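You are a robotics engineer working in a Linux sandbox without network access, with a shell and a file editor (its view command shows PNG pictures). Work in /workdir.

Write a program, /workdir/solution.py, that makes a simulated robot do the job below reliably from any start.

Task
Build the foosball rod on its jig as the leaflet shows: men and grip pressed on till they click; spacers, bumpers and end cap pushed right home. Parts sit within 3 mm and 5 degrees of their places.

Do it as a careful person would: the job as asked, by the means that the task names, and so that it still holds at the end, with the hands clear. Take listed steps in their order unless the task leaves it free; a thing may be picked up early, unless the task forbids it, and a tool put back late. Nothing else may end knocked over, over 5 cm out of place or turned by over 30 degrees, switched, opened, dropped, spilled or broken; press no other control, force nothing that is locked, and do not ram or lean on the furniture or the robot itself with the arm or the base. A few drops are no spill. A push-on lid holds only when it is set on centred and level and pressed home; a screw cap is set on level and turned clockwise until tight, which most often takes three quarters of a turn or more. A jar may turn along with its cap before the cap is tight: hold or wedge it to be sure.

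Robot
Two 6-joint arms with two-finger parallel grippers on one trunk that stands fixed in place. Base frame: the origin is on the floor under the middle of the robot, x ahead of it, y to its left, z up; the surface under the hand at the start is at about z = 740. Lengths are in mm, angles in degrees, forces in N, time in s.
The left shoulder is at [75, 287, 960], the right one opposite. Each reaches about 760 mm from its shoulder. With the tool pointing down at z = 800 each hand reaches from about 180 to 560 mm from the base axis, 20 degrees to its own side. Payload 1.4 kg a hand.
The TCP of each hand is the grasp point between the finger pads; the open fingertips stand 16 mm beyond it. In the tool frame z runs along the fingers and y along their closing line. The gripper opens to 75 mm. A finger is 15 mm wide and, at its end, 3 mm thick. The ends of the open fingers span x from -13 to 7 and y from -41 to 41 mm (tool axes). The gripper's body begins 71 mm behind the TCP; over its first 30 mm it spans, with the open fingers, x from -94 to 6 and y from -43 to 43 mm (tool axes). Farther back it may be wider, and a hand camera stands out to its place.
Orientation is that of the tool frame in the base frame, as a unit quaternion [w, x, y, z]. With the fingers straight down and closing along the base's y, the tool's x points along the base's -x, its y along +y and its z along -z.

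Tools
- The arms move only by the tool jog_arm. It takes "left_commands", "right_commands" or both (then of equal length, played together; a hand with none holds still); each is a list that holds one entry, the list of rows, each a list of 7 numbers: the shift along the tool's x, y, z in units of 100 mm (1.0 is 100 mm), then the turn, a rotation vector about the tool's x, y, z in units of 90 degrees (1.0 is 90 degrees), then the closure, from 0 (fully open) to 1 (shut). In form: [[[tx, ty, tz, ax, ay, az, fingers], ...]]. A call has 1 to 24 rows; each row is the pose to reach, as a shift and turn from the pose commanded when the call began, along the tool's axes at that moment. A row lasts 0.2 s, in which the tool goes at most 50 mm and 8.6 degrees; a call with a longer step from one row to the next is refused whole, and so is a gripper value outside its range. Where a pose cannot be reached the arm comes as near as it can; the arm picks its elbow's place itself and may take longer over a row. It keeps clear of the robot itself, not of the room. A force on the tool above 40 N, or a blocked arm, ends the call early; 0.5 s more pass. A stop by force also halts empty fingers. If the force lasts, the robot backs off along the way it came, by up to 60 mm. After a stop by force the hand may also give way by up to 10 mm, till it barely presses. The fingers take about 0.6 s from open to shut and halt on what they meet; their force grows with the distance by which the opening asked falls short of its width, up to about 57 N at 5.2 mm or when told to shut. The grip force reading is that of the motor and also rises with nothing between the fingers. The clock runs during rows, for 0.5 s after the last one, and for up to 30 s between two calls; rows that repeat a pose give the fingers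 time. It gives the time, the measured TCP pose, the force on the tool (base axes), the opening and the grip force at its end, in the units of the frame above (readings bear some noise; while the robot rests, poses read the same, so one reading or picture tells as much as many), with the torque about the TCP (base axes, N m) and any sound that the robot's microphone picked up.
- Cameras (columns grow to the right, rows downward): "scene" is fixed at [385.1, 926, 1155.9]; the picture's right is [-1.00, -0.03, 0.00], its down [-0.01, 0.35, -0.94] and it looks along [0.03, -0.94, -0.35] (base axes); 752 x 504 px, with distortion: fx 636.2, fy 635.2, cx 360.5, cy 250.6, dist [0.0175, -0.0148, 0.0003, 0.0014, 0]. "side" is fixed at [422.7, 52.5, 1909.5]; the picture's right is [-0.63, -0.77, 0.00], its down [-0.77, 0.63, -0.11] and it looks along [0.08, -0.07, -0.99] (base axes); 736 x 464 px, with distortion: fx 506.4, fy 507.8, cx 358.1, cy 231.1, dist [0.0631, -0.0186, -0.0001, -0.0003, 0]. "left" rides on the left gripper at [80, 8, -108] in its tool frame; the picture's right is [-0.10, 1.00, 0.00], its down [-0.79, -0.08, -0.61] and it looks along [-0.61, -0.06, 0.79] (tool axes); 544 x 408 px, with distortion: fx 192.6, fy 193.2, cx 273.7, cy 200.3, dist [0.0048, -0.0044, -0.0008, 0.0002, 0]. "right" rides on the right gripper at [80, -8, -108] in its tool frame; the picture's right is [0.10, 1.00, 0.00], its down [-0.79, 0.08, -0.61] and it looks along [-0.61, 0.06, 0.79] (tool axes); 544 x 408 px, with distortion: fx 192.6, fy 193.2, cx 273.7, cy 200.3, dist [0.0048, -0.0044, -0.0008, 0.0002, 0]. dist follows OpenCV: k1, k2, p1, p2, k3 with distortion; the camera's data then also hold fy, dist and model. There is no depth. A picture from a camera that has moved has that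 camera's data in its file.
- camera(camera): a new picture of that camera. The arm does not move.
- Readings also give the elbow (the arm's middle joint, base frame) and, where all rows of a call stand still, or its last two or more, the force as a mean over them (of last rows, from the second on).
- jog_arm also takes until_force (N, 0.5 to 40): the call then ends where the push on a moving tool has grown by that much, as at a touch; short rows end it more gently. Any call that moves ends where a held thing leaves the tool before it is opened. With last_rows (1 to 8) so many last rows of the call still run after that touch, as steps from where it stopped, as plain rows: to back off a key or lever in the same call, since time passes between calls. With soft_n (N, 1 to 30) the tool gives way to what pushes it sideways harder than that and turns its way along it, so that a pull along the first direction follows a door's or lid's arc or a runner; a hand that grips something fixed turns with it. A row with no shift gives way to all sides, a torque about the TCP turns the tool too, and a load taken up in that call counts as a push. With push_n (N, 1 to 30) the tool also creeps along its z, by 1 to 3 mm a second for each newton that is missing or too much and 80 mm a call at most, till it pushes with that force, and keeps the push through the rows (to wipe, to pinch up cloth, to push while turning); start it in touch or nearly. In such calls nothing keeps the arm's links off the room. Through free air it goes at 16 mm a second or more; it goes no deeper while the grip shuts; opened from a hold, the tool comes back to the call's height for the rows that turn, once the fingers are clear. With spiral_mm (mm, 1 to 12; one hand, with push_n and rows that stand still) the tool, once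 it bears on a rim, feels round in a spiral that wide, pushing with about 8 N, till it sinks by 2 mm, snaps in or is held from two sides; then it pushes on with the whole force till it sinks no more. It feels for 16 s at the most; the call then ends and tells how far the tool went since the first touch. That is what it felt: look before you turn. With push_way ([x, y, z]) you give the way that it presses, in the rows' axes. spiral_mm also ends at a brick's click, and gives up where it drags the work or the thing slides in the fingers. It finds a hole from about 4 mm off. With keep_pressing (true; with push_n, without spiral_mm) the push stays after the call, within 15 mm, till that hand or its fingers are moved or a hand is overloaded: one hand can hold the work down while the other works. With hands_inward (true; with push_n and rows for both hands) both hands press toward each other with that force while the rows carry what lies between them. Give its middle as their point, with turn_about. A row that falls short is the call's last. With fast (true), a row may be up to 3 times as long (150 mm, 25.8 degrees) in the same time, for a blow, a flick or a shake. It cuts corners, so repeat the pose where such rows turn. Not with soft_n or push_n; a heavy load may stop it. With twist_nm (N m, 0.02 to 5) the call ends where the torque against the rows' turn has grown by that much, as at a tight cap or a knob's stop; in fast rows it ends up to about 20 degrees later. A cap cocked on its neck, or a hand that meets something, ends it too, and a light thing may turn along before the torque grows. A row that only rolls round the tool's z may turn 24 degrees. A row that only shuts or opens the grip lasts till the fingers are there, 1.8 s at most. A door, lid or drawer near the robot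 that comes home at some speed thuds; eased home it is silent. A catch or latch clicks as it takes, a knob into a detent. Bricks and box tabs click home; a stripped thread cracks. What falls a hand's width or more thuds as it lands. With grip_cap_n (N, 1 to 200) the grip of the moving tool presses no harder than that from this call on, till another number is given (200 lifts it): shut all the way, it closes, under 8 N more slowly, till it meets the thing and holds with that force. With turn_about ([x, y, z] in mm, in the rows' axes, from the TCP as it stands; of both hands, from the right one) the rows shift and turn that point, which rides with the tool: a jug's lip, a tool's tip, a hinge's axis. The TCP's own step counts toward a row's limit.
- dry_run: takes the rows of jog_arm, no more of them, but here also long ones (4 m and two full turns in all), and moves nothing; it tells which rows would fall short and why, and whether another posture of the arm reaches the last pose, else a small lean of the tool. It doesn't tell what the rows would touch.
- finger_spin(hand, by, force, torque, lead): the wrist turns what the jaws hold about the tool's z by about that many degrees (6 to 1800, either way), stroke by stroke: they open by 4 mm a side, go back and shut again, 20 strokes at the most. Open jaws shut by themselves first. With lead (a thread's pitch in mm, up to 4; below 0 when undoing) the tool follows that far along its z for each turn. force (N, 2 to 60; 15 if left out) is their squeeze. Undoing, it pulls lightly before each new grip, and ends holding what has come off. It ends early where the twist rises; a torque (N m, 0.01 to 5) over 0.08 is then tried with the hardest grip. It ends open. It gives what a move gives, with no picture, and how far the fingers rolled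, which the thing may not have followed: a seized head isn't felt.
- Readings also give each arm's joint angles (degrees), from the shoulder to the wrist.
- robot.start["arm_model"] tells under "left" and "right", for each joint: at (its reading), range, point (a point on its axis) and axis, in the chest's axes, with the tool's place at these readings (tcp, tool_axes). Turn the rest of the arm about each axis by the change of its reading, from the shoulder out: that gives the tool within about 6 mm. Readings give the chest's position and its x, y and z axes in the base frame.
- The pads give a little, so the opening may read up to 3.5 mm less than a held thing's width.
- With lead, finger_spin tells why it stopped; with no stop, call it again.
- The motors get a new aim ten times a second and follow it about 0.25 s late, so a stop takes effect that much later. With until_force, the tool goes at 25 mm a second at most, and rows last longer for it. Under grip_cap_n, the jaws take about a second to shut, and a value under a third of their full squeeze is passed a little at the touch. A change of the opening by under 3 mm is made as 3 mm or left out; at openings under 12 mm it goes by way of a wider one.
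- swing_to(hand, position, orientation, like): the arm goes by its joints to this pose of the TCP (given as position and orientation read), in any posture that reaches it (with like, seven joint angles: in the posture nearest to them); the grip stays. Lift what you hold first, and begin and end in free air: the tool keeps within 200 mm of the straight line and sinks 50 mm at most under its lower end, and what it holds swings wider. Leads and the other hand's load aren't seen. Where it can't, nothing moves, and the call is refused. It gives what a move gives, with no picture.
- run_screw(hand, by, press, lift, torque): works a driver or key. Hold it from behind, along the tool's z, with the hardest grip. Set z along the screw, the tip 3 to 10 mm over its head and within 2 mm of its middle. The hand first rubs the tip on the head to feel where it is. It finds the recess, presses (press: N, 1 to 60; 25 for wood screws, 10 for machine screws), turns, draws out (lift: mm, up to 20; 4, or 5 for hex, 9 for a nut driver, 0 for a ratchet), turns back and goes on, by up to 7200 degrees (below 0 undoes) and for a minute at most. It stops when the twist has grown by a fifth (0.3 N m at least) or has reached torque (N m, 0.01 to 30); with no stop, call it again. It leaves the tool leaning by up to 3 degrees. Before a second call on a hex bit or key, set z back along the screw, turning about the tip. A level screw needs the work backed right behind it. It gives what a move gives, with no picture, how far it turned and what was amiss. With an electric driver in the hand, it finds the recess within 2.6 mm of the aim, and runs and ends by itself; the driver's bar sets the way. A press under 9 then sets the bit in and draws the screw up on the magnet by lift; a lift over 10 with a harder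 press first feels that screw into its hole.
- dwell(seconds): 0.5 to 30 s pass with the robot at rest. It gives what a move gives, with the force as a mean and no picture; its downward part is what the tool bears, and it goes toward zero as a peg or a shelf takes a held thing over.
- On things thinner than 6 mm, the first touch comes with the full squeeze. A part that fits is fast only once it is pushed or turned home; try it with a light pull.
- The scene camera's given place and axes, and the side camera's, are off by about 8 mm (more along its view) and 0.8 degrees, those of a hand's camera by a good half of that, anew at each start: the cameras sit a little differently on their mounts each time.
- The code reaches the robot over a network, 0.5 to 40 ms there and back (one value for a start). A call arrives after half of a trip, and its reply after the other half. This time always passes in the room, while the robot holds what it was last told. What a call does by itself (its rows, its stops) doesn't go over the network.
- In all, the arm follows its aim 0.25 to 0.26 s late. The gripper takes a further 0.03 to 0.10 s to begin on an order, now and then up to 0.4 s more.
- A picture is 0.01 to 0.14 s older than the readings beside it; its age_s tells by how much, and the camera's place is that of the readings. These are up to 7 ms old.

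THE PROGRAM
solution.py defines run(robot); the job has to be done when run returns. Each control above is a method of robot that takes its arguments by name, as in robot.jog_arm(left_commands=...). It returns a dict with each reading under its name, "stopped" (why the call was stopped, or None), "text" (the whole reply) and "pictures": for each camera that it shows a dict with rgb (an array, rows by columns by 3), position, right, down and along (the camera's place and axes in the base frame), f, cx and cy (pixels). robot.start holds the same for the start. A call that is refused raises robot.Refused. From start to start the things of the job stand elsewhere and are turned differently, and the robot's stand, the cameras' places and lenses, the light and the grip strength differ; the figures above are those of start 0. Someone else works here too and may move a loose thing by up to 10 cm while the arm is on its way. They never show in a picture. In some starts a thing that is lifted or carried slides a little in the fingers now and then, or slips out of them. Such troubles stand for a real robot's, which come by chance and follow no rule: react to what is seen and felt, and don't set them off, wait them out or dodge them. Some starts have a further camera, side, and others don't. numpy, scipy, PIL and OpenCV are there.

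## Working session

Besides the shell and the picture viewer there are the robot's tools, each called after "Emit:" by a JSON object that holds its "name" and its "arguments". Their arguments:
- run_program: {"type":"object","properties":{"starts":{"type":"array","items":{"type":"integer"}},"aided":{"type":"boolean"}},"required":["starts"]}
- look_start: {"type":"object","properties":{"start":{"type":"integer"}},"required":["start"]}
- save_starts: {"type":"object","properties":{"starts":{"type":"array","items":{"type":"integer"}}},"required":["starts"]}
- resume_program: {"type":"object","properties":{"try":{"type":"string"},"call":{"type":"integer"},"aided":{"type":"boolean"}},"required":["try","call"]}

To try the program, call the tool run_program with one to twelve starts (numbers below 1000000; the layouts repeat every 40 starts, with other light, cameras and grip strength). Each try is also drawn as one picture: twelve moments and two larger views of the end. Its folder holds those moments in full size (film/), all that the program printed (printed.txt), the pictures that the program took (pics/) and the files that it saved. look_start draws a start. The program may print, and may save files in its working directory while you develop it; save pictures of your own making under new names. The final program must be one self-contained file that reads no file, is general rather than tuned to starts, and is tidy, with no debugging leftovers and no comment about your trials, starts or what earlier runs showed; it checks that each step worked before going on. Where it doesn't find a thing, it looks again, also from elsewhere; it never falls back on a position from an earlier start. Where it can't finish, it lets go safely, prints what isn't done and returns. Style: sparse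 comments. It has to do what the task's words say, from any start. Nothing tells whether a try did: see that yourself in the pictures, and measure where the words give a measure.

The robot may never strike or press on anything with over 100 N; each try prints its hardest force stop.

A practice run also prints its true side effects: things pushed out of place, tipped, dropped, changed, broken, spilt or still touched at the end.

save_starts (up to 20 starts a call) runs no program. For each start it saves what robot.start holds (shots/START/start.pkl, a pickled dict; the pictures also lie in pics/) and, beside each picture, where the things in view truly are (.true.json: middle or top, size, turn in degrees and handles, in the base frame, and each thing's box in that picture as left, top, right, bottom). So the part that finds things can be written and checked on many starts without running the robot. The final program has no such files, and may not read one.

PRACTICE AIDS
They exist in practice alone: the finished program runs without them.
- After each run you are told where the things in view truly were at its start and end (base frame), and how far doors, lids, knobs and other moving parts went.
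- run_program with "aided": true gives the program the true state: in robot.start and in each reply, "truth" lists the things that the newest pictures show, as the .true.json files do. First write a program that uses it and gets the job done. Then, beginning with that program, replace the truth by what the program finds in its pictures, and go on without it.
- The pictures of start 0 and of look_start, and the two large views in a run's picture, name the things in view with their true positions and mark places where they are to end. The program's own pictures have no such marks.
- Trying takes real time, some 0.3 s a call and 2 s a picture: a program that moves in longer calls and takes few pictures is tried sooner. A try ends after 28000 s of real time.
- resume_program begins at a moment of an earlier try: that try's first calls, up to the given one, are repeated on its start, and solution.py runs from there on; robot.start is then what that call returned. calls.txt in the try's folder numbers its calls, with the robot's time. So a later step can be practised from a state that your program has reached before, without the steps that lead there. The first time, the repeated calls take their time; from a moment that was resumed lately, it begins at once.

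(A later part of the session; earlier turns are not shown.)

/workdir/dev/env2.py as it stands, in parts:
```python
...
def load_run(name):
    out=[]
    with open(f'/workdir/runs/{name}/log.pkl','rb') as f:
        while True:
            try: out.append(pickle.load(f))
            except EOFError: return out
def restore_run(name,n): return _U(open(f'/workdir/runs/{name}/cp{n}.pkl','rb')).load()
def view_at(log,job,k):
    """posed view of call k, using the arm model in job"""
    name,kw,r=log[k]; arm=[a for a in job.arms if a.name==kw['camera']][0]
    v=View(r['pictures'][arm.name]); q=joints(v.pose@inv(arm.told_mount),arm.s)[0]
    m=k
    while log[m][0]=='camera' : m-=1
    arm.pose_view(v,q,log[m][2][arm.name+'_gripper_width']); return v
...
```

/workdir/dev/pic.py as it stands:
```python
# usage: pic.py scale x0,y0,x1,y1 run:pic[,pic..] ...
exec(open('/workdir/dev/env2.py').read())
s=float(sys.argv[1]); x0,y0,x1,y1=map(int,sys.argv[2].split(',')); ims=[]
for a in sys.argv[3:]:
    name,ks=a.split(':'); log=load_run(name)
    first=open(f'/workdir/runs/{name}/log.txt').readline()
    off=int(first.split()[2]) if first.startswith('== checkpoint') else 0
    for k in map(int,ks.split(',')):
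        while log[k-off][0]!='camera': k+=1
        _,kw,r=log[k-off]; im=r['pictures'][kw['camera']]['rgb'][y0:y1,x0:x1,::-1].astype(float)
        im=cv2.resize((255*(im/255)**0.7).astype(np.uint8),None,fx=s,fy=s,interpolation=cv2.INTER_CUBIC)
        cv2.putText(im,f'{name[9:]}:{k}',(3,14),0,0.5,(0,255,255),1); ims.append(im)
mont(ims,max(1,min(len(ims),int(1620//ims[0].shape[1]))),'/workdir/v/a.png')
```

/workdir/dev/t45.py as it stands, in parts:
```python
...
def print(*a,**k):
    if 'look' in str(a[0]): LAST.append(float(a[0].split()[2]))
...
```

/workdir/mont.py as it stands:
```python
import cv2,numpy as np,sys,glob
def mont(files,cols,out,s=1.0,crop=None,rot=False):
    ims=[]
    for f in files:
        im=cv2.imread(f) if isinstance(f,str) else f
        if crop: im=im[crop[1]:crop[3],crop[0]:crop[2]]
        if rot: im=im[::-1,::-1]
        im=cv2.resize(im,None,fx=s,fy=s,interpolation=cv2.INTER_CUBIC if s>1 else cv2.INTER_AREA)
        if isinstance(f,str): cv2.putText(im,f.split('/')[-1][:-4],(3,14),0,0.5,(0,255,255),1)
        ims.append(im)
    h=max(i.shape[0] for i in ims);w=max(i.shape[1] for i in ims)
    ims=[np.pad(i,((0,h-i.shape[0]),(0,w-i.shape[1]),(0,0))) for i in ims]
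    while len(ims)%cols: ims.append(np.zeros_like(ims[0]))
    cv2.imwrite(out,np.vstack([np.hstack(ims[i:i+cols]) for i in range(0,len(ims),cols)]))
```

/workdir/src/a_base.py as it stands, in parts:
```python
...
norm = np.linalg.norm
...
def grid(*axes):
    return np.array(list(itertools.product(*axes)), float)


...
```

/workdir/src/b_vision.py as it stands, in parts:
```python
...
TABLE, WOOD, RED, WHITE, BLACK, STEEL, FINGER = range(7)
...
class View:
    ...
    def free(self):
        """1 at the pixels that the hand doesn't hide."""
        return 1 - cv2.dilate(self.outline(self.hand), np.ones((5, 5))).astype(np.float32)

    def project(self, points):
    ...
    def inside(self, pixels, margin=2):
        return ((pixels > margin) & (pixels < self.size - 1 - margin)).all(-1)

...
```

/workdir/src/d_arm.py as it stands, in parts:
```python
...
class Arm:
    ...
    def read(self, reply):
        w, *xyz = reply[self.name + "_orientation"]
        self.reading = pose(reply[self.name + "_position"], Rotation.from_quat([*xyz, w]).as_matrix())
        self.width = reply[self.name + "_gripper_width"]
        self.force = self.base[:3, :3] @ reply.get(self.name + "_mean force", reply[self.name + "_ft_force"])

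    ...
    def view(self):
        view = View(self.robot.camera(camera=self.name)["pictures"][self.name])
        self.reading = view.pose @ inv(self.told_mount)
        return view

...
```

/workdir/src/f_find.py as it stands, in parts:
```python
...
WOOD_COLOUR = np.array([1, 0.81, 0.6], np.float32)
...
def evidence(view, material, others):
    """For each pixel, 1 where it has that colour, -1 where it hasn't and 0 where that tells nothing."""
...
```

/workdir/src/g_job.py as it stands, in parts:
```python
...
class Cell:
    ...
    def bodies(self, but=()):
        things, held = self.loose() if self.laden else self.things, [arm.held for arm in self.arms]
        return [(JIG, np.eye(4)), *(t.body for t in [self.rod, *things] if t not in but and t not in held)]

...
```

View /workdir/v/a.png

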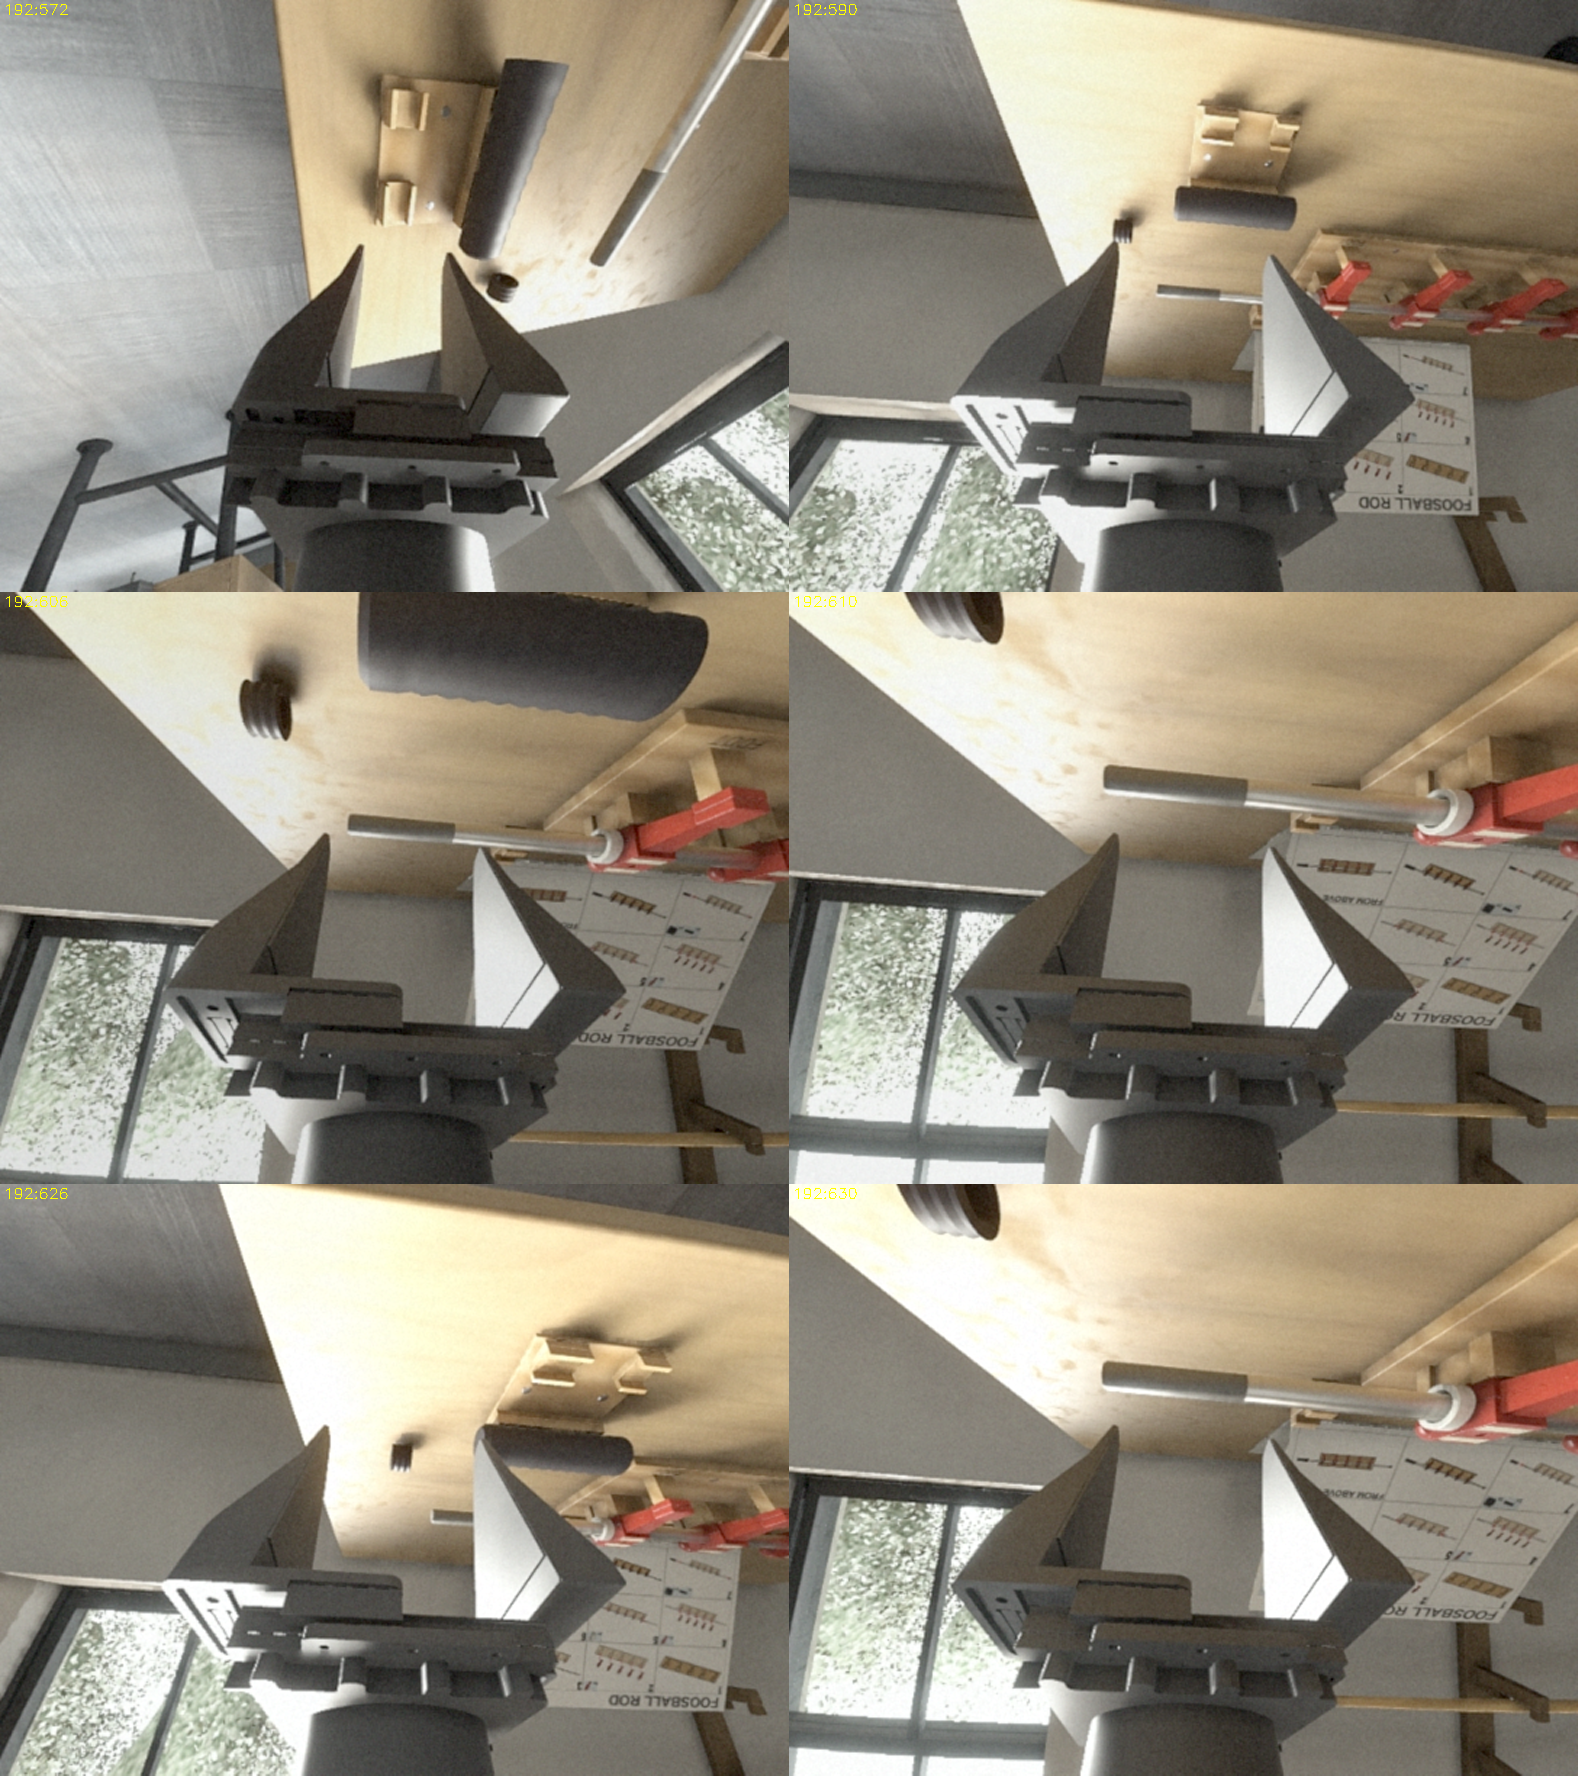

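```bash
cd /workdir; cat > dev/m1.py <<'EOF'
exec(open('/workdir/dev/env2.py').read())
name='038_start192'; log=load_run(name); job=restore_run(name,630)
ims=[]
for k in (590,592,594,606,608,610,626,628,630):
    if log[k][0]!='camera': print(k,'no'); continue
    v=view_at(log,job,k)
    uv=v.project(np.array([[-63,-510,14.]]))[0]; u,w=uv.astype(int)
    print(k,uv,norm(v.eye-[-63,-510,14]))
    e=evidence(v,BLACK,job.bodies())
    pad=lambda a: cv2.copyMakeBorder(a,60,60,60,60,cv2.BORDER_CONSTANT)
    if not (-30<u<574 and -30<w<438): continue
    a=pad(v.rgb[...,::-1].copy())[w+60-30:w+60+30,u+60-30:u+60+30] if w>-30 else None
    b=pad((127+127*e).astype(np.uint8))[w+30:w+90,u+30:u+90]
    ims.append(cv2.resize(np.hstack([a,np.dstack([b]*3)]),None,fx=4,fy=4,interpolation=cv2.INTER_NEAREST))
mont(ims,3,'/workdir/v/a.png')
EOF
python3 dev/m1.py
```

```text
590 [229.8  159.51] 340.48613764926336
592 [-112.47  -31.24] 254.40455903120585
594 [109.77   3.5 ] 163.9796764659244
606 [183.49  83.21] 198.74611526319384
608 [-126.19  -36.47] 253.4580111415815
610 [114.12   1.39] 164.589098243071
626 [275.71 189.07] 279.6399947169383
628 [-120.03  -24.39] 253.39674428985367
630 [111.56   4.48] 162.30959374877736
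```

View /workdir/v/a.png

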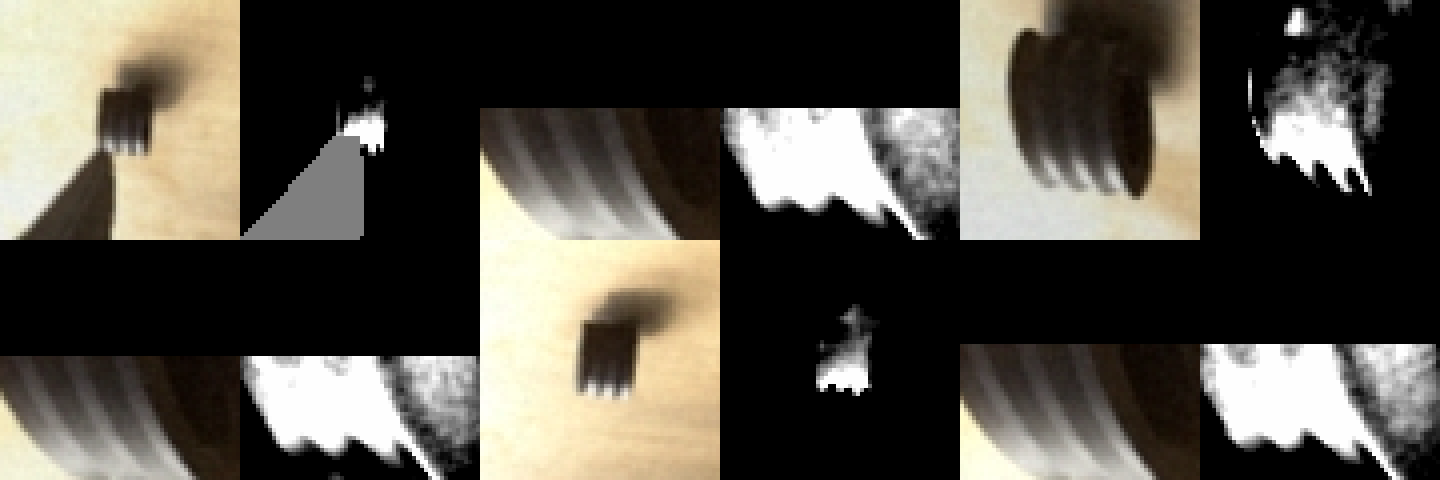

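```bash
cd /workdir; cat > dev/m2.py <<'EOF'
exec(open('/workdir/dev/env2.py').read())
name='038_start192'; log=load_run(name); job=restore_run(name,630)
def chans(view):
    uv = view.project(grid(np.arange(-210, 70, 8), np.arange(-560, 561, 8), [0]))
    u, v = uv[view.inside(uv)].astype(int).T
    rgb = cv2.GaussianBlur(view.rgb.astype(np.float32), (0, 0), 0.6)
    wood = rgb[v, u][view.free[v, u] > 0]
    wood = np.median(wood if len(wood) > 20 else rgb.reshape(-1, 3), 0)
    r, g, b = np.moveaxis(rgb / wood * WOOD_COLOUR, 2, 0)
    tan, red, light = (r - b) / 0.4, (r - 1.8 * g + 0.8 * b) / (r - 0.5 * g + 0.1), (r + g + b) / WOOD_COLOUR.sum()
    woody = ((tan > 0.5) & (red < 0.15)).astype(np.float32)
    t2, l2 = (c * (cv2.blur(woody, (61, 61)) + 0.02) / (cv2.blur(c * woody, (61, 61)) + 0.02) for c in (tan, light))
    return wood,rgb,tan,light,t2,l2
for k,pts in ((606,((183,83),(180,72),(190,60),(196,52),(200,45),(160,70),(210,90))),(626,((275,187),(277,184),(284,176),(290,172),(260,187)))):
    v=view_at(log,job,k); wood,rgb,tan,light,t2,l2=chans(v); print(k,wood)
    for u,w in pts: print('  ',u,w,rgb[w,u],*(f'{c[w,u]:.2f}' for c in (tan,light,t2,l2)))
EOF
python3 dev/m2.py; grep -v "^    travel\|^    settle\|look right\|look left\|   shell \[\|   tube \[\|TRUE" runs/038_start191/log.txt | grep -B22 -A22 "Trouble" | cut -c1-150
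```

```text
606 [130.79 100.93  70.04]
   183 83 [31.69 24.92 19.14] 0.20 0.25 0.26 0.17
   180 72 [34.78 25.27 17.01] 0.30 0.25 0.42 0.17
   190 60 [23.69 16.62  4.7 ] 0.35 0.15 0.49 0.10
   196 52 [49.56 40.67 26.58] 0.38 0.39 0.48 0.26
   200 45 [96.03 85.33 71.8 ] 0.30 0.84 0.36 0.55
   160 70 [216.32 215.1  189.43] 0.08 2.08 0.11 1.34
   210 90 [212.93 196.06 159.88] 0.65 1.90 0.90 1.08
626 [149.48 113.42  79.48]
   275 187 [45.98 32.11 23.96] 0.32 0.30 0.36 0.18
   277 184 [42.95 29.9  19.59] 0.35 0.27 0.39 0.16
   284 176 [81.35 64.98 45.88] 0.49 0.56 0.54 0.33
   290 172 [147.56 125.7   90.85] 0.75 1.07 0.81 0.62
   260 187 [254.21 251.7  214.45] 0.20 2.12 0.26 1.26
    left at [ -0.6 276.   47.1] True
== checkpoint 518 t=752.7 cpu=77
bumper at [-183. -389.   19.] [ 0.02 -0.59  0.81] right grasp 156 cost 1.0
    [pic 520]    travel [ 0.  -0.  -0.9 -0.  -0.   0.1]
    refind 0.77 76 [-0.2 -1.   0.6 -2.3  0.2 -0.4]
    refind 0.67 80 [-0.1 -0.6  1.1 -2.6 -1.5  1.4]
    gripped 23.1 0 [-0.4 -0.2  0.3 -0.4  0.5 -0.1]
    [pic 532]    in hand 0 0.61 39 [-0.3 -0.1 -2.5 -0.   1.1  0. ] 0.61 0.61 0.60 0.60 0.61
    [pic 535]    in hand 0 0.85 40 [-0.4 -0.1 -2.3 -0.   0.6 -0. ] 0.85 0.85 0.86 0.86 0.86
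TAP [1. 0.] [0. 0.]
    [pic 538]    in hand 0 0.66 40 [-0.3 -0.1 -2.2 -0.   1.1 -0. ] 0.66 0.65 0.66
    before [-1.4  0.8 -1. ] [-0.    1.    0.01]
    [pic 540]    in hand 0 0.69 40 [-0.3 -0.1 -2.3 -0.   0.9 -0. ] 0.69 0.70 0.69
    before [-0.7  0.6 -0.2] [0. 1. 0.]
    enter 2.5 4.2 [ 0.17 -3.1  -0.12] 23.1 
    bore [0.  0.5 5.6] [-1.2  0.4 15.6]
    enter 5.5 13.7 [ 0.56 -3.6  -1.23] 26.7 
RESULT [ 0.2  0.4 25.4] True
    drive 0.0 12 184.9 [-0.   0.4 -1.5  0.2 -1.1] [ 0.27 -1.73  0.02] 26.7 
    drive 3.0 8 183.2 [-0.  -0.2 -1.   0.3 -0.8] [-0.22 -1.89 -0.61] 26.7 
    drive 6.0 8 182.7 [ 0.3 -0.  -0.8  0.2 -0.8] [ 0.25 -5.5  -0.54] 26.7 
    drive 9.0 8 181.1 [-0.8 -0.8 -0.8  0.2 -0.9] [-0.58 -8.18 -1.65] 26.7 
Trouble with the right bumper: the bumper sticks on the rod's end.
== checkpoint 548 t=797.0 cpu=79
missing []
    refind 0.72 77 [-0.2  1.6 -0.1  0.  -0.   0. ]
    refind 0.78 82 [ 0.7  3.7  0.3 -0.   0.   0. ]
    gripped 26.8 0 [ 0.2 -1.5 -0.6  0.6  0.5  0.4]
    drive 0.0 12 180.9 [ 0.2  0.2 -1.2 -0.1 -0.7] [ 1.57 -2.11 -0.19] 26.8 
    drive 3.0 8 177.5 [ 0.4 -0.2 -0.9 -0.1 -0.6] [ 0.67 -4.21  0.97] 26.8 
    drive 6.0 8 173.7 [ 0.  -0.4 -1.2  0.2 -0.6] [ 0.86 -5.01 -0.14] 26.8 
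    drive 9.0 8 171.7 [-0.2 -0.8 -0.9  0.6 -0.6] [-0.36 -8.51  1.14] 26.7 
    refind 0.79 80 [-0.5 -4.5 -0.2  0.4 -0.1  0.5]
    left at [  -0.5 -451.7   47.2] True
== checkpoint 585 t=848.0 cpu=81
    refind 0.78 79 [-0.4 -0.4 -0.2  0.  -0.   0.1]
    refind 0.78 82 [ 0.7  4.5  0.4  0.  -0.  -0. ]
    gripped 26.8 0 [ 1.2 -0.6 -0.8  0.5  0.2  0.2]
    drive 0.0 12 161.2 [-0.3  0.5 -0.1 -0.  -0. ] [ 0.88 -0.65 -0.52] 26.8 
    drive 0 24 136.9 [-0.4  0.2 -0.1  0.3  0.1] [ 1.   -1.06 -0.02] 26.8 
    drive 0.1 45 93.6 [ 0.9  0.1 -0.3 -0.   0.1] [ 0.59 -1.18  0.15] 26.8 
    drive 0.2 45 47.7 [1.  0.9 0.1 0.1 0. ] [ 0.93 -0.19 -0.45] 26.8 
    drive 0 45 3.4 [ 0.   0.5 -0.1  0.1 -0.2] [ 0.93 -0.17 -0.33] 26.8 
    drive 0 5 1.5 [ 0.7 -0.  -0.2  0.1 -0.3] [-0.05 -0.78  1.2 ] 26.8 
    drive 3 5 -4.5 [-0.6  0.2  0.3 -0.1  0.2] [ 1.64 -3.23 -0.36] 26.8 
```

```bash
cd /workdir; cat src/d_arm.py; cat src/c_shapes.py
```

```text
# ---------------------------------------------------------------- one arm

# Base shift and tilt, joint offsets, joint sag, tool error, and the error that is left at this posture.
ARM_ERRORS = np.r_[25, 10, 15, 0.7, 0.7, 1.5, 1, 1, 1, 3, 3, 3, 0, 0.2, 0.3, 0.6, 0.3, 0.3,
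                   1.2, 1.2, 1.2, 0.5, 0.5, 0.5, 0.9, 0.9, 0.9, 0.15, 0.15, 0.15]
STIFFNESS = np.array([80, 80, 80, 10, 10, 10])  # N m a radian
LAG = np.array([0.1, 0.38, 0.06, 0.06, 0.2, 0.1])  # degrees that friction holds each joint back


def between(A, B, count):
    """Poses on the straight way from A to B, without A."""
    return nudged(A, np.outer(np.arange(1, count + 1) / count, gap(B, A)))


class Arm:
    """Moves a hand in the jig's frame, through a model of its readings' errors that pictures keep up to date."""

    def __init__(self, robot, name):
        self.robot, self.name, self.s = robot, name, SIDE[name]
        self.base, self.errors, self.cov = np.eye(4), np.zeros(30), np.diag(ARM_ERRORS ** 2)
        self.read(robot.start)
        self.aim, self.seen_at = self.reading, self.q
        self.opening, self.span, self.load = self.width, 0.0, 0.0
        self.held = self.source = self.grasped = self.taken = self.in_hand = None
        self.stay()
        self.told_mount = inv(self.reading) @ View(robot.start["pictures"][name]).pose
        self.mount, self.mount_cov = self.told_mount, spread(4, 0.45)

    def read(self, reply):
        w, *xyz = reply[self.name + "_orientation"]
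        self.reading = pose(reply[self.name + "_position"], Rotation.from_quat([*xyz, w]).as_matrix())
        self.width = reply[self.name + "_gripper_width"]
        self.force = self.base[:3, :3] @ reply.get(self.name + "_mean force", reply[self.name + "_ft_force"])

    @property
    def q(self):
        return joints(self.reading, self.s)[0]

    @property
    def tool(self):
        return self.model(self.q, self.errors)

    @property
    def outward(self):
        """The level direction from the shoulder to the hand."""
        return unit((place(self.goal) - carry(self.base, [60, 300 * self.s, 960])) * [1, 1, 0])

    def sag(self, q):
        """The lever of the hand's weight about each joint."""
        frames = links(q, self.s)
        levers = carry(frames[-1], [-40, 0, -90])[..., None, :] - np.stack([place(F) for F in frames[:6]], -2)
        return (np.cross(EZ, levers) * joint_axes(frames, self.s)).sum(-1) / 150

    def ends(self, x):
        return self.base @ twist(x[..., :6], np.array([60, 300 * self.s, 960])), twist(x[..., 18:24], ORIGIN)

    def model(self, q, x):
        base, tip = self.ends(x)
        return nudged(base @ links(q + x[..., 6:12] + x[..., 12:18] * self.sag(q), self.s)[-1] @ tip, x[..., 24:])

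    def solve(self, M):
        """The joint readings at which the tool is truly at M, and the reach to spare."""
        base, tip = self.ends(self.errors)
        q, spare = joints(inv(base) @ nudged(M, -self.errors[24:]) @ inv(tip), self.s)
        q = q - self.errors[6:12]
        return q - self.errors[12:18] * self.sag(q), spare

    def strain(self, M):
        """A cost that grows near the arm's limits and the robot's trunk, and is infinite beyond them."""
        q, spare = self.solve(M)
        room = np.minimum(np.minimum(q - LIMITS[:, 0], LIMITS[:, 1] - q).min(-1), off_trunk(q, self.s) / 3)
        return np.where((room > 0) & (spare > 6), 8 / (spare + 1e-3) + 1 / (room + 1), np.inf)

    # -------- sight

    def view(self):
        view = View(self.robot.camera(camera=self.name)["pictures"][self.name])
        self.reading = view.pose @ inv(self.told_mount)
        return view

    def find_fingers(self, view, width):
        view.pose, bodies = self.mount, hand_bodies(np.eye(4), width)
        fit = Fit([view], bodies[:2], ORIGIN, self.mount_cov, bodies[2:])
        if fit.score > 0.35:
            self.mount, self.mount_cov = inv(fit.move) @ self.mount, fit.cov + spread(0.3, 0.05)

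    def pose_view(self, view, q, width):
        tool = self.model(q, self.errors)
        view.pose, view.hand = tool @ self.mount, hand_bodies(tool, width)
        return tool

    def locate(self, view, q, width, landmarks, others):
        """Corrects the model by how the landmarks lie in a picture taken at the joint readings q. Returns how well they fit."""
        keep = np.r_[np.ones(24), np.full(6, 0.9 * np.exp(-norm(q - self.seen_at) / 25))]
        self.errors, self.seen_at = self.errors * keep, q
        self.cov = self.cov * np.outer(keep, keep) + np.diag(ARM_ERRORS ** 2 * (1 - keep ** 2))
        tool = self.pose_view(view, q, width)
        H = gap(tool, self.model(q, self.errors + np.eye(30) * 0.01)).T / 0.01
        S = H @ self.cov @ H.T
        fit = Fit([view], landmarks, place(tool), S * 1.5, riders=others)
        if fit.score > 0.3:
            gain = self.cov @ H.T @ np.linalg.inv(S)
            for _ in range(3):
                self.errors = self.errors + gain @ gap(self.model(q, self.errors), inv(fit.move) @ tool)
            self.cov = self.cov - gain @ (S - fit.cov / 1.5) @ gain.T
            self.pose_view(view, q, width)
        print(f"    look {self.name} {fit.score:.2f} {fit.count} {fit.x.round(1)} sd {np.sqrt(np.diag(fit.cov))[:3].round(2)}")  #D
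        return fit.score

    def lock_on(self, shots, landmarks):
        """Sets up the model from the first pictures, trying several shifts along the jig, since its edges repeat that way."""
        outcomes = []
        for y in (0, -20, 20, -40, 40, -60, 60):
            self.errors, self.cov = np.eye(30)[1] * y, np.diag(ARM_ERRORS ** 2)
            outcomes.append((sum(self.locate(*shot, landmarks, []) for shot in shots + shots[:1]), self.errors, self.cov))
        _, self.errors, self.cov = max(outcomes, key=lambda outcome: outcome[0])
        for shot in shots:
            self.locate(*shot, landmarks, [])
        self.stay()

    # -------- motion

    def give(self, q, force):
        """How far beyond q the soft joints have to be sent for the tool to press with that force."""
        frames = links(q, self.s)
        point = place(self.in_hand) if self.held and self.held.kind != "rod" else ORIGIN
        levers = carry(frames[-1], point)[..., None, :] - np.stack([place(F) for F in frames[:6]], -2)
        force = np.asarray(force, float) @ self.base[:3, :3]
        return np.degrees((np.cross(levers, force[..., None, :]) * joint_axes(frames, self.s)).sum(-1) / 1000 / STIFFNESS)

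    def strength(self, M, way):
        """The force that way with which the tool can press at M before the arm counts as blocked."""
        return 16.3 / np.abs(self.give(self.solve(M)[0], way)).max(-1)

    def orders(self, poses, force=ORIGIN):
        """The joint angles to ask for on the way through the poses."""
        q = np.clip(self.solve(np.array(poses))[0], *(LIMITS + [-1, 1]).T)
        leads = []
        for step in np.diff(np.r_[[self.asked], q], axis=0):
            self.heading = np.clip(self.heading + step / 0.15, -1, 1)
            leads.append(self.heading * LAG)
        self.goal, self.asked = poses[-1], q[-1]
        return q + leads + self.give(q, force + EZ * self.load) + self.trim

    def inch(self, shifts, point=ORIGIN):
        """Changes of the joint angles that shift a point of the tool a little without the shoulder, which sticks most."""
        tip, q = pose(point), self.q
        J = gap(self.model(q + np.eye(6) * 0.01, self.errors) @ tip, self.tool @ tip).T * [[100], [100], [100], [120], [120], [120]]
        return shifts @ np.linalg.solve(J.T @ J + np.diag([0.1, 900, 0.1, 0.1, 0.1, 0.1]), J[:3].T).T

    def way(self, M, step=12):
        """Poses on the straight way from where the hand was last sent to M."""
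        d = gap(M, self.goal)
        return [*between(self.goal, M, int(max(norm(d[:3]) / step, norm(d[3:]) / 6)) + 1), M]

    def follow(self, poses, force=ORIGIN, wobble=0, **options):
        return play({self: self.orders(poses, force) + wobble}, **options)

    def slide(self, M, step=12, force=ORIGIN):
        return self.follow(self.way(M, step), force)

    def grip(self, opening, force=200):
        return grip([self], opening, force)

    def shut(self, force):
        """Shuts the jaws, waits till they rest and notes the span of what they hold."""
        for _ in range(5):
            self.span = self.width
            self.grip(0, force)
            if abs(self.width - self.span) < 0.5:
                break

    def stay(self):
        """Takes the place where the hand is as the one where it should be."""
        self.goal, self.asked, self.heading, self.trim = self.tool, self.q, np.zeros(6), np.zeros(6)


def play(tracks, **options):
    """Plays joint angles, as many for each arm, as rows. Returns the last reply."""
    arms = list(tracks)
    rows, last = [], np.array([arm.aim for arm in arms])
    for aims in np.stack([links(np.array(tracks[arm]), arm.s)[-1] for arm in arms], 1):
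        step = gap(aims, last)
        count = int(max(norm(step[:, :3], axis=1).max() / 47, norm(step[:, 3:], axis=1).max() / 8.3)) + 1
        rows += [nudged(last, step * (k + 1) / count) for k in range(count)]
        last = aims
    for i in range(0, len(rows), 24):
        commands = {}
        for k, arm in enumerate(arms):
            steps = inv(arm.aim) @ np.array(rows[i:i + 24])[:, k]
            closure = np.full(len(steps), np.clip(1 - arm.opening / 75, 0, 1))
            commands[arm.name + "_commands"] = [np.c_[place(steps) / 100, rotvec(steps) / 90, closure].tolist()]
        reply = arms[0].robot.jog_arm(**commands, **options)
        for arm, aim in zip(arms, rows[i:i + 24][-1]):
            arm.read(reply)
            arm.aim = aim
            if reply["stopped"] or "robot's body" in reply["text"] and norm(place(arm.reading) - place(aim)) > 20:
                arm.aim = arm.reading
                arm.stay()
        if reply["stopped"]:
            print("  STOP", reply["stopped"][:150])  #D
            break
    return reply


def grip(arms, opening, force=200):
    for arm in arms:
        arm.opening = opening
    return play({arm: [joints(arm.aim, arm.s)[0]] for arm in arms}, grip_cap_n=force)


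def move(goals, step=12, force=ORIGIN):
    """Takes the hands straight to their goals, in step with each other."""
    count = max(len(arm.way(M, step)) for arm, M in goals.items()) - 1
    return play({arm: arm.orders([*between(arm.goal, M, count), M], force) for arm, M in goals.items()})


def settle(goals, within, tries=4, point=ORIGIN):
    """Edges the hands on till that point of each is within so many mm, along each axis, of where its goal has it."""
    if max(norm(gap(M, arm.goal) * [1, 1, 1, 3, 3, 3]) for arm, M in goals.items()) > 5:
        move(goals, 6)
    for arm, M in goals.items():
        q = arm.solve(M)[0]
        arm.goal, arm.asked, arm.trim = M, q, arm.trim + arm.asked - q
    for k in range(tries + 1):
        misses = np.array([carry(M, point) - carry(arm.tool, point) for arm, M in goals.items()])
        if k == tries or norm(misses / within, axis=1).max() < 1:
            break
        for arm, miss in zip(goals, misses):
            arm.trim = np.clip(arm.trim + arm.inch(np.clip(miss, -5, 5) * (0.8 if k == 0 else 0.6), point), -5, 5)
        play({arm: arm.orders([M]) for arm, M in goals.items()})
    print("    settle", k, misses.round(1).tolist())  #D
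    if np.abs(misses).max() > 14:
        raise Trouble("the hand doesn't get where it should")


# ---------------------------------------------------------------- the things, in the jig's frame
# Its origin is on the table under the middle nest; x points to the men's heads and y along the rod.

TABLE_EDGE = -246
NESTS = np.arange(-240.0, 241, 120)
AXIS = 47.4
ROD_END = 465.0
ROD_REST = pose([84, 0, 30])
ENDS = {"left": "cap", "right": "grip"}
HOMES = {"spacer": 260, "bumper": 275, "cap": 456, "grip": 441.5}
CRADLES = {"spacer": (-185, 365, 28.6), "bumper": (-185, 420, 29), "cap": (-121, 395, 28.2), "grip": (-121, 395, 30.6)}


def jig_shape():
    parts = [box(-85.1, 49.1, -279.8, 279.8, 0, 11.1), box(74.3, 93.7, -288, 288, 0, 4)]
    screws = [(x, y, 11.4) for x in (-70.4, 34.4) for y in (-180, 180)]
    for y in NESTS:
        nest = [box(-21.2, 19.1, -14.9, 14.9, 11, 33.4), box(-72, -60.3, -10.9, 10.9, 11, 40.2),
                box(-24.1, -21.2, -19, 19, 11, 36.5), box(19.1, 21.9, -19, 19, 11, 36.5)]
        nest += [box(*x, s * 16.2, s * 19, 11, 36.5) for x in ((-21.2, -12.7), (12.1, 19.1)) for s in (-1, 1)]
        parts += [p + [0, y, 0] for p in nest]
    for s in (-1, 1):
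        parts.append(box(-197.3, -110.6, s * 350.3, s * 439.8, 0, 3.3))
        screws += [(-155.4, s * y, 3.6) for y in (365, 425)]
        for t in (-1, 1):
            parts += [box(84 + t * 7.7, 84 + t * 19.4, s * 288, s * 312, 0, 30.4),
                      box(-185 + t * 8, -185 + t * 10.5, s * 356.5, s * 373.5, 3.3, 17.6),
                      box(-185 + t * 8, -185 + t * 10.5, s * 406.3, s * 433.7, 3.3, 17.6),
                      box(-121 + t * 7, -121 + t * 9.5, 379, 411, 3.3, 17.6) if s > 0 else
                      box(-121 + t * 7.5, -121 + t * 10, -438.5, -351, 3.3, 16.3)]
    return Shape([(p, WOOD) for p in parts], [(circle(3.3, 0, 12) + at, EZ, STEEL) for at in screws])


def rod_shape():
    parts = [(carry(rx(-90), cylinder(7.95, y, y + 155)), STEEL) for y in np.arange(-ROD_END, ROD_END, 155)]
    pin = np.r_[cylinder(2, -10.5, 10.5, 12), cylinder(0.8, -12.5, 12.5, 12)]
    return Shape(parts + [(pin + [0, y, 0], BLACK) for y in NESTS])


def shell_shape(striped):
    """Half a man, lying as it is fitted, with its origin where the rod's axis will pass."""
    arc = [(8.27 * cos(a), -8.27 * sin(a)) for a in (0, 30, 60, 90)]
    sections = []
    for s, end in ((-1, -20.05), (1, 18.2)):
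        sections.append([(end, 0), (s * 8.27, 0), (s * 8.27, -14), (end, -14)])
        sections += [[(s * x0, z0), (s * x1, z1), (s * x1, -14), (s * x0, -14)] for (x0, z0), (x1, z1) in zip(arc, arc[1:])]
    parts = [np.array([(x, y, z) for x, z in section for y in (-15.07, 15.07)]) for section in sections]
    head = np.vstack([circle(cos(e), -sin(e), 20) for e in (0, 22, 45, 67)] + [-EZ])
    parts += [np.r_[grid([-20.05], (-11.8, 11.8), (-8.8, 0)), grid([-55.6], (-7.4, 7.4), (-5.5, 0))],
              box(-75.8, -55.6, -10.8, 10.8, -6.3, 0), box(18.2, 24, -5.1, 5.1, -4.6, 0), head * [10.7, 10.7, 8.5] + [29.9, 0, 0]]
    marks = [(circle(2.5, -8, 12), EZ, BLACK), (circle(2.5, -14, 12)[::-1], -EZ, BLACK)]
    if striped:
        marks += [(grid(x, (-13.9, 13.9), [-14])[[0, 1, 3, 2]], -EZ, WHITE) for x in ((-15.2, -7.6), (6.75, 14.4))]
    M = rx(180 * striped)
    return Shape([(carry(M, p), RED) for p in parts], [(carry(M, p), carry(M, n), m) for p, n, m in marks])


def tube_shape(radius, half, material, bore=0, back=0.0, front=0.0, squash=1.0):
    """A ring or sleeve with its mouth toward z, chamfered at the back and the front and squashed along its y."""
    profile = (radius - back, -half), (radius, back - half), (radius, half - front), (radius - front, half)
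    outer = np.array([circle(r, z) for r, z in profile])
    inner = cylinder(bore, -half, half).reshape(2, 24, 3)
    parts = [np.r_[outer[:, np.arange(k, k + 3) % 24].reshape(-1, 3), inner[:, [k, (k + 2) % 24]].reshape(-1, 3)]
             for k in range(0, 24, 2)] if bore else [outer.reshape(-1, 3)]
    shape = Shape([(p * [1, squash, 1], material) for p in parts])
    shape.radius, shape.half, shape.bore = radius, half, bore
    return shape


JIG, ROD = jig_shape(), rod_shape()
TUBES = {"spacer": (13.5, 5, WHITE, 8.5), "bumper": (13.6, 10, BLACK, 8.3, 1.2, 1.2),
         "cap": (12.4, 13, BLACK, 0, 2.2), "grip": (16.1, 57, BLACK, 0, 3.5)}
SHAPES = {"rod": ROD, "plain": shell_shape(False), "striped": shell_shape(True), **{k: tube_shape(*v) for k, v in TUBES.items()}}
FOOT, HEAD = -75.8, 40.6
MIDDLES = {"plain": np.array([-17.6, 0, -7]), "striped": np.array([-17.6, 0, 7])}

# Sections of a finger in the tool's frame: z, x of its back edge, thickness.
SECTIONS = np.array([[16, -6.2, 1.7], [-13, -27.2, 7], [-48, -48, 21.6]])


def finger_shape(s):
    cuts = [np.array([(7, 0.2, z), (x, 0.2, z), (7, t, z), (x, t if z > 0 else t / 2, z)]) * [1, s, 1] for z, x, t in SECTIONS]
    return Shape([(np.r_[a, b], FINGER) for a, b in zip(cuts, cuts[1:])])


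FINGERS = {s: finger_shape(s) for s in (-1, 1)}
SLIDER = Shape([(box(-70, 7, -14, 14, -75, -48), FINGER)])
PALM = Shape([(box(-94, 7, -43, 43, -101, -65), FINGER)])


def hand_bodies(M, width):
    """The two fingers, then the rest of the gripper."""
    return ([(FINGERS[s], M @ pose([0, s * width / 2, 0])) for s in (-1, 1)]
            + [(SLIDER, M @ pose([0, s * (width / 2 + 13.5), 0])) for s in (-1, 1)] + [(PALM, M)])
```

```bash
cd /workdir; awk '/checkpoint 592/,/checkpoint 712/' runs/038_start213/log.txt | cut -c1-170 | tail -95; sed -n 630,660p runs/038_start213/calls.txt | cut -c1-200
```

```text
    before [-0.1 -1.   2.9] [-0.01  1.    0.01]
    settle 1 [[0.3, -0.6, 0.2]]
    [pic 614]    in hand 0 0.68 59 [-0.  -0.   0.2  0.  -0.4 -0. ] 0.68 0.68 0.67
    look right 0.51 161 [ 0.3  0.4 -0.3 -0.1 -0.   0. ] sd [0.25 0.44 0.28]
    before [-0.4 -0.9  0.3] [0.01 1.   0.  ]
    TRUE [  -0.43 -479.92   47.7 ] 
    enter 2.5 3.8 [-0.15 -2.7  -1.19] 24.1 
    bore [-1.2  1.6  5.1] [-1.9  0.6 15.1]
    enter 5.5 3.4 [ 1.48 -7.03 -0.69] 24.1 
    enter 9.0 8.4 [ 0.54 -9.41 -0.68] 24.4 
    [pic 619]    in hand 0 0.81 50 [-0.3 -0.1 -1.6 -0.   1.6  0. ] 0.81 0.81 0.80 0.82 0.82
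    look right 0.58 86 [-0.6 -0.1 -0.6 -0.   0.   0. ] sd [0.5 0.3 0.6]
TAP [1. 0.] [-0.9  0.3]
    settle 3 [[0.1, -0.5, 0.7]]
    [pic 624]    in hand 0 0.74 52 [-0.4 -0.1 -1.7  0.   1.2 -0. ] 0.74 0.73 0.74
    look right 0.46 178 [ 0.8  0.1  0.3 -0.1  0.   0.1] sd [0.25 0.49 0.28]
    before [-0.8 -0.5 -0.8] [0.01 1.   0.  ]
    settle 3 [[-0.3, -0.3, -0.3]]
    [pic 628]    in hand 0 0.73 52 [-0.4 -0.1 -1.7  0.   1.2 -0. ] 0.73 0.72 0.73
    look right 0.46 172 [-0.1  0.2 -0.1 -0.1  0.   0.1] sd [0.26 0.45 0.28]
    before [ 0.5 -1.   0.9] [0.01 1.   0.  ]
    settle 1 [[-0.5, -0.2, -0.5]]
    [pic 630]    in hand 0 0.74 52 [-0.4 -0.1 -1.7  0.   1.2 -0. ] 0.74 0.74 0.74
    look right 0.45 172 [ 0.1  0.3 -0.1 -0.   0.   0. ] sd [0.26 0.45 0.28]
    before [ 0.5 -1.2  0.9] [0.01 1.   0.  ]
    TRUE [  -0.98 -480.17   49.7 ] 
    enter 2.5 12.9 [ 1.4  -0.22 -0.6 ] 26.6 
    bore [ 1.  -2.2 13. ] [ 0.1 -0.9 23. ]
    enter 5.5 14.2 [-0.16 -3.2  -0.69] 26.6 
RESULT [ 1.6 -1.4 25.7] True
    drive 0.0 12 186.2 [ 1.3  0.4 -1.3  0.2 -1.3] [ 0.02 -1.64 -0.01] 26.6 
    drive 3.0 8 185.6 [ 1.2 -0.3 -1.  -0.2 -0.6] [-0.45 -3.29  0.81] 26.6 
    drive 6.0 8 184.4 [ 0.9 -0.6 -0.7 -0.2 -0.6] [-0.2  -6.    0.51] 26.6 
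    drive 9.0 8 183.2 [ 0.3 -0.7 -0.7 -0.1 -0.8] [-0.44 -8.29  0.62] 26.6 
Trouble with the right bumper: the bumper sticks on the rod's end.
== checkpoint 638 t=897.5 cpu=85
    travel [-2.6 -1.3 -2.8  0.1 -0.1 -0.1]
    [pic 647]    look left 0.58 900 [ 0.2  0.1  0.4  0.1  0.  -0. ] sd [0.39 0.43 0.34]
    travel [ 0.2  0.4 -0.3 -0.1 -0.1  0.2]
    [pic 649]    look left 0.62 900 [-0.2 -0.6  0.3  0.   0.1 -0. ] sd [0.42 0.34 0.45]
    travel [-0.5  0.4 -0.5 -0.1  0.2  0. ]
    [pic 651]    look left 0.63 900 [ 0.5 -0.4 -0.   0.   0.  -0.1] sd [0.46 0.35 0.59]
    travel [ 0.3  1.4 -1.7 -0.1 -0.2  0.1]
    [pic 653]    look right 0.57 900 [ 0.1 -0.5 -0.1 -0.1 -0.1 -0. ] sd [0.41 0.4  0.32]
    travel [-0.5 -1.3 -0.4 -0.2  0.1 -0.1]
    [pic 655]    look right 0.53 900 [-0.  -1.1 -0.   0.   0.   0. ] sd [0.46 0.36 0.46]
    travel [ 0.2  0.3  1.2  0.1 -0.2 -0.2]
    [pic 657]    look right 0.54 900 [-0.  -0.7  0.4  0.  -0.  -0.1] sd [0.46 0.4  0.62]
missing []
    travel [ 0.  -0.1 -2.5  0.3  0.3  0.2]
    [pic 659]    look right 0.54 154 [ 0.3 -0.   1.3 -0.1  0.   0.1] sd [0.41 0.42 0.34]
    refind 0.73 73 [-0.4  1.1 -0.3  0.  -0.   0. ]
    [pic 661]    look right 0.51 111 [ 0.7  0.4  0.3 -0.1 -0.   0.1] sd [0.55 0.8  0.73]
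    refind 0.75 80 [-0.   1.9 -0.   0.  -0.   0. ]
    settle 1 [[-0.8, 0.1, 0.6]]
    settle 0 [[-1.2, -0.7, -0.1]]
    gripped 27.0 0 [ 1.1  0.2 -1.1 -0.   0.2  0.1]
    drive 0.0 12 188.9 [-0.   0.2 -1.3 -0.1 -1.1] [ 0.85 -1.79  0.06] 27.0 
    drive 3.0 8 185.8 [-0.1 -0.7 -0.7  0.2 -0.6] [-1.44 -2.47  1.31] 27.0 
    drive 6.0 8 184.1 [-0.4 -0.9 -0.7  0.2 -0.8] [-2.67 -4.16  0.11] 27.0 
    drive 9.0 8 183.6 [-0.2 -1.1 -0.6  0.1 -0.7] [-0.94 -8.48  2.82] 27.0 
Trouble with the right bumper: the bumper sticks on the rod's end.
== checkpoint 671 t=947.8 cpu=88
    travel [-2.  -1.7  0.   0.1 -0.1 -0.2]
    [pic 680]    look left 0.62 796 [ 0.7 -0.3 -0.1  0.   0.1  0. ] sd [0.15 0.13 0.15]
    travel [-1.6  2.3 -1.8  0.   0.3 -0. ]
    [pic 683]    look right 0.61 861 [ 0.3 -0.2 -0.2 -0.   0.2 -0. ] sd [0.15 0.13 0.18]
    rod 0.49 1475 [-0.5 -0.5 -0.6 -0.   0.5  0.1] pins 0 0 0.00 at [-0.5 -0.5 -0.1 -0.   0.5  0.1]
    travel [ 0.7 -0.6 -0.5  0.2  0.1 -0.1]
    [pic 686]    look left 0.59 900 [-0.4 -0.4  0.2  0.   0.1 -0.1] sd [0.38 0.42 0.33]
    travel [-0.   1.7 -0.9  0.   0.2 -0. ]
    [pic 688]    look left 0.61 900 [-0.2 -0.2  0.2 -0.   0.   0. ] sd [0.42 0.34 0.45]
    travel [ 0.5  0.8 -1.9 -0.1  0.3  0.2]
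    [pic 690]    look left 0.62 900 [ 0.2 -0.4  0.2  0.  -0.  -0.1] sd [0.45 0.35 0.58]
    travel [-1.   0.9 -2.8 -0.1 -0.  -0. ]
    [pic 692]    look right 0.57 900 [-0.1  0.3 -0.2 -0.1 -0.1  0.1] sd [0.4  0.4  0.32]
    travel [ 1.6 -1.8 -2.1 -0.1  0.2 -0.1]
    [pic 694]    look right 0.54 900 [-0.2 -0.3 -0.   0.   0.1 -0. ] sd [0.45 0.36 0.45]
    travel [ 0.5  1.4  0.7 -0.   0.  -0.1]
    [pic 696]    look right 0.53 900 [-0.1 -1.   0.2  0.  -0.  -0.1] sd [0.46 0.39 0.61]
missing []
    travel [ 0.   0.1 -1.6  0.1 -0.   0. ]
    [pic 698]    look right 0.53 152 [ 0.2  0.1  1.4 -0.1  0.1  0.1] sd [0.42 0.43 0.35]
    refind 0.75 72 [-0.4  0.8 -0.3  0.  -0.   0. ]
    [pic 700]    look right 0.56 148 [-0.3  0.1  0.9 -0.1  0.   0.1] sd [0.29 0.9  0.31]
    refind 0.71 81 [ 0.   3.4 -0.   0.  -0.   0. ]
    settle 2 [[-0.0, 0.0, 0.9]]
    settle 1 [[-1.2, -0.2, 0.1]]
    gripped 26.6 0 [ 0.9  0.5 -1.8  0.6  0.4  0.3]
    drive 0.0 12 188.1 [-0.   0.7 -1.3  0.  -1.1] [ 1.56 -2.22 -0.63] 26.6 
    drive 3.0 8 184.9 [ 0.2 -0.1 -0.8 -0.1 -0.5] [-0.05 -3.3   1.01] 26.6 
    drive 6.0 8 184.1 [-0.7  0.1 -0.7  0.2 -0.6] [ 0.3  -6.11  0.11] 26.6 
    drive 9.0 8 183.1 [-1.4 -0.4 -0.7  0.3 -0.6] [ 0.65 -8.91  0.02] 26.6 
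Trouble with the right bumper: the bumper sticks on the rod's end.
== checkpoint 712 t=1010.6 cpu=92
630 879.9 s camera
631 883.8 s jog_arm
632 887.5 s jog_arm
633 888.8 s jog_arm
634 890.6 s jog_arm
635 892.3 s jog_arm
636 894.0 s jog_arm
637 895.2 s jog_arm
638 897.5 s jog_arm
639 898.8 s jog_arm
640 900.1 s jog_arm
641 901.6 s jog_arm
642 902.9 s jog_arm
643 903.9 s jog_arm
644 904.6 s jog_arm
645 906.3 s jog_arm
646 911.1 s jog_arm
647 911.1 s camera
648 913.8 s jog_arm
649 913.8 s camera
650 916.3 s jog_arm
651 916.3 s camera
652 921.5 s jog_arm
653 921.5 s camera
654 924.2 s jog_arm
655 924.2 s camera
656 926.7 s jog_arm
657 926.7 s camera
658 931.1 s jog_arm
659 931.1 s camera
660 932.6 s jog_arm
```

```bash
cd /workdir; python3 dev/pic.py 3.6 200,80,350,230 038_start213:619,630,657,659,661,698,700,653,655; python3 - <<'EOF'
exec(open('/workdir/dev/env2.py').read())
log=load_run('038_start213')
for k in range(630,647):
    n,kw,r=log[k]
    if n=='jog_arm': print(k,r['right_position'],r['right_gripper_width'],r['right_gripper_force'],r['right_ft_force'],r['stopped'],{a:b for a,b in kw.items() if 'comm' not in a})
EOF
```

```text
631 [587.5, -501.0, 804.5] 26.6 13.9 [1.4, -0.2, -0.6] None {}
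632 [587.6, -498.2, 804.0] 26.6 13.8 [-0.1, -3.2, -0.7] None {}
633 [589.0, -499.1, 804.4] 26.6 14.1 [-1.1, -0.5, 0.3] None {'grip_cap_n': 12}
634 [588.9, -497.8, 803.7] 26.6 14.2 [-0.4, -3.3, 0.8] None {'grip_cap_n': 12}
635 [588.6, -495.3, 803.4] 26.6 14.1 [-0.1, -6.0, 0.5] None {'grip_cap_n': 13.200000000000001}
636 [588.0, -493.0, 803.2] 26.6 16.9 [-0.3, -8.3, 0.6] None {'grip_cap_n': 19.8}
637 [589.2, -497.8, 804.0] 26.6 17.0 [-0.5, -1.9, -0.2] None {}
638 [587.6, -510.1, 804.2] 26.6 17.3 [-0.8, 4.7, 0.1] None {}
639 [587.5, -510.5, 804.2] 26.6 17.0 [-1.4, 4.9, 1.5] None {}
640 [587.8, -510.9, 804.4] 26.6 17.2 [-0.7, 4.6, 1.3] None {'grip_cap_n': 200}
641 [587.7, -511.2, 804.5] 26.6 17.2 [-0.6, 3.5, 0.5] None {}
642 [588.2, -508.4, 804.7] 26.6 17.2 [-0.6, 0.2, 1.5] None {}
643 [588.1, -508.1, 804.8] 26.6 17.0 [-0.1, 0.7, -0.3] None {}
644 [588.9, -508.6, 805.2] 36.6 0.0 [0.0, 0.8, -0.6] None {'grip_cap_n': 200}
645 [565.3, -510.2, 845.4] 36.6 0.0 [-0.1, -0.8, 0.1] None {}
646 [565.1, -510.2, 845.3] 36.6 0.1 [0.7, -0.2, -0.6] None {}
```

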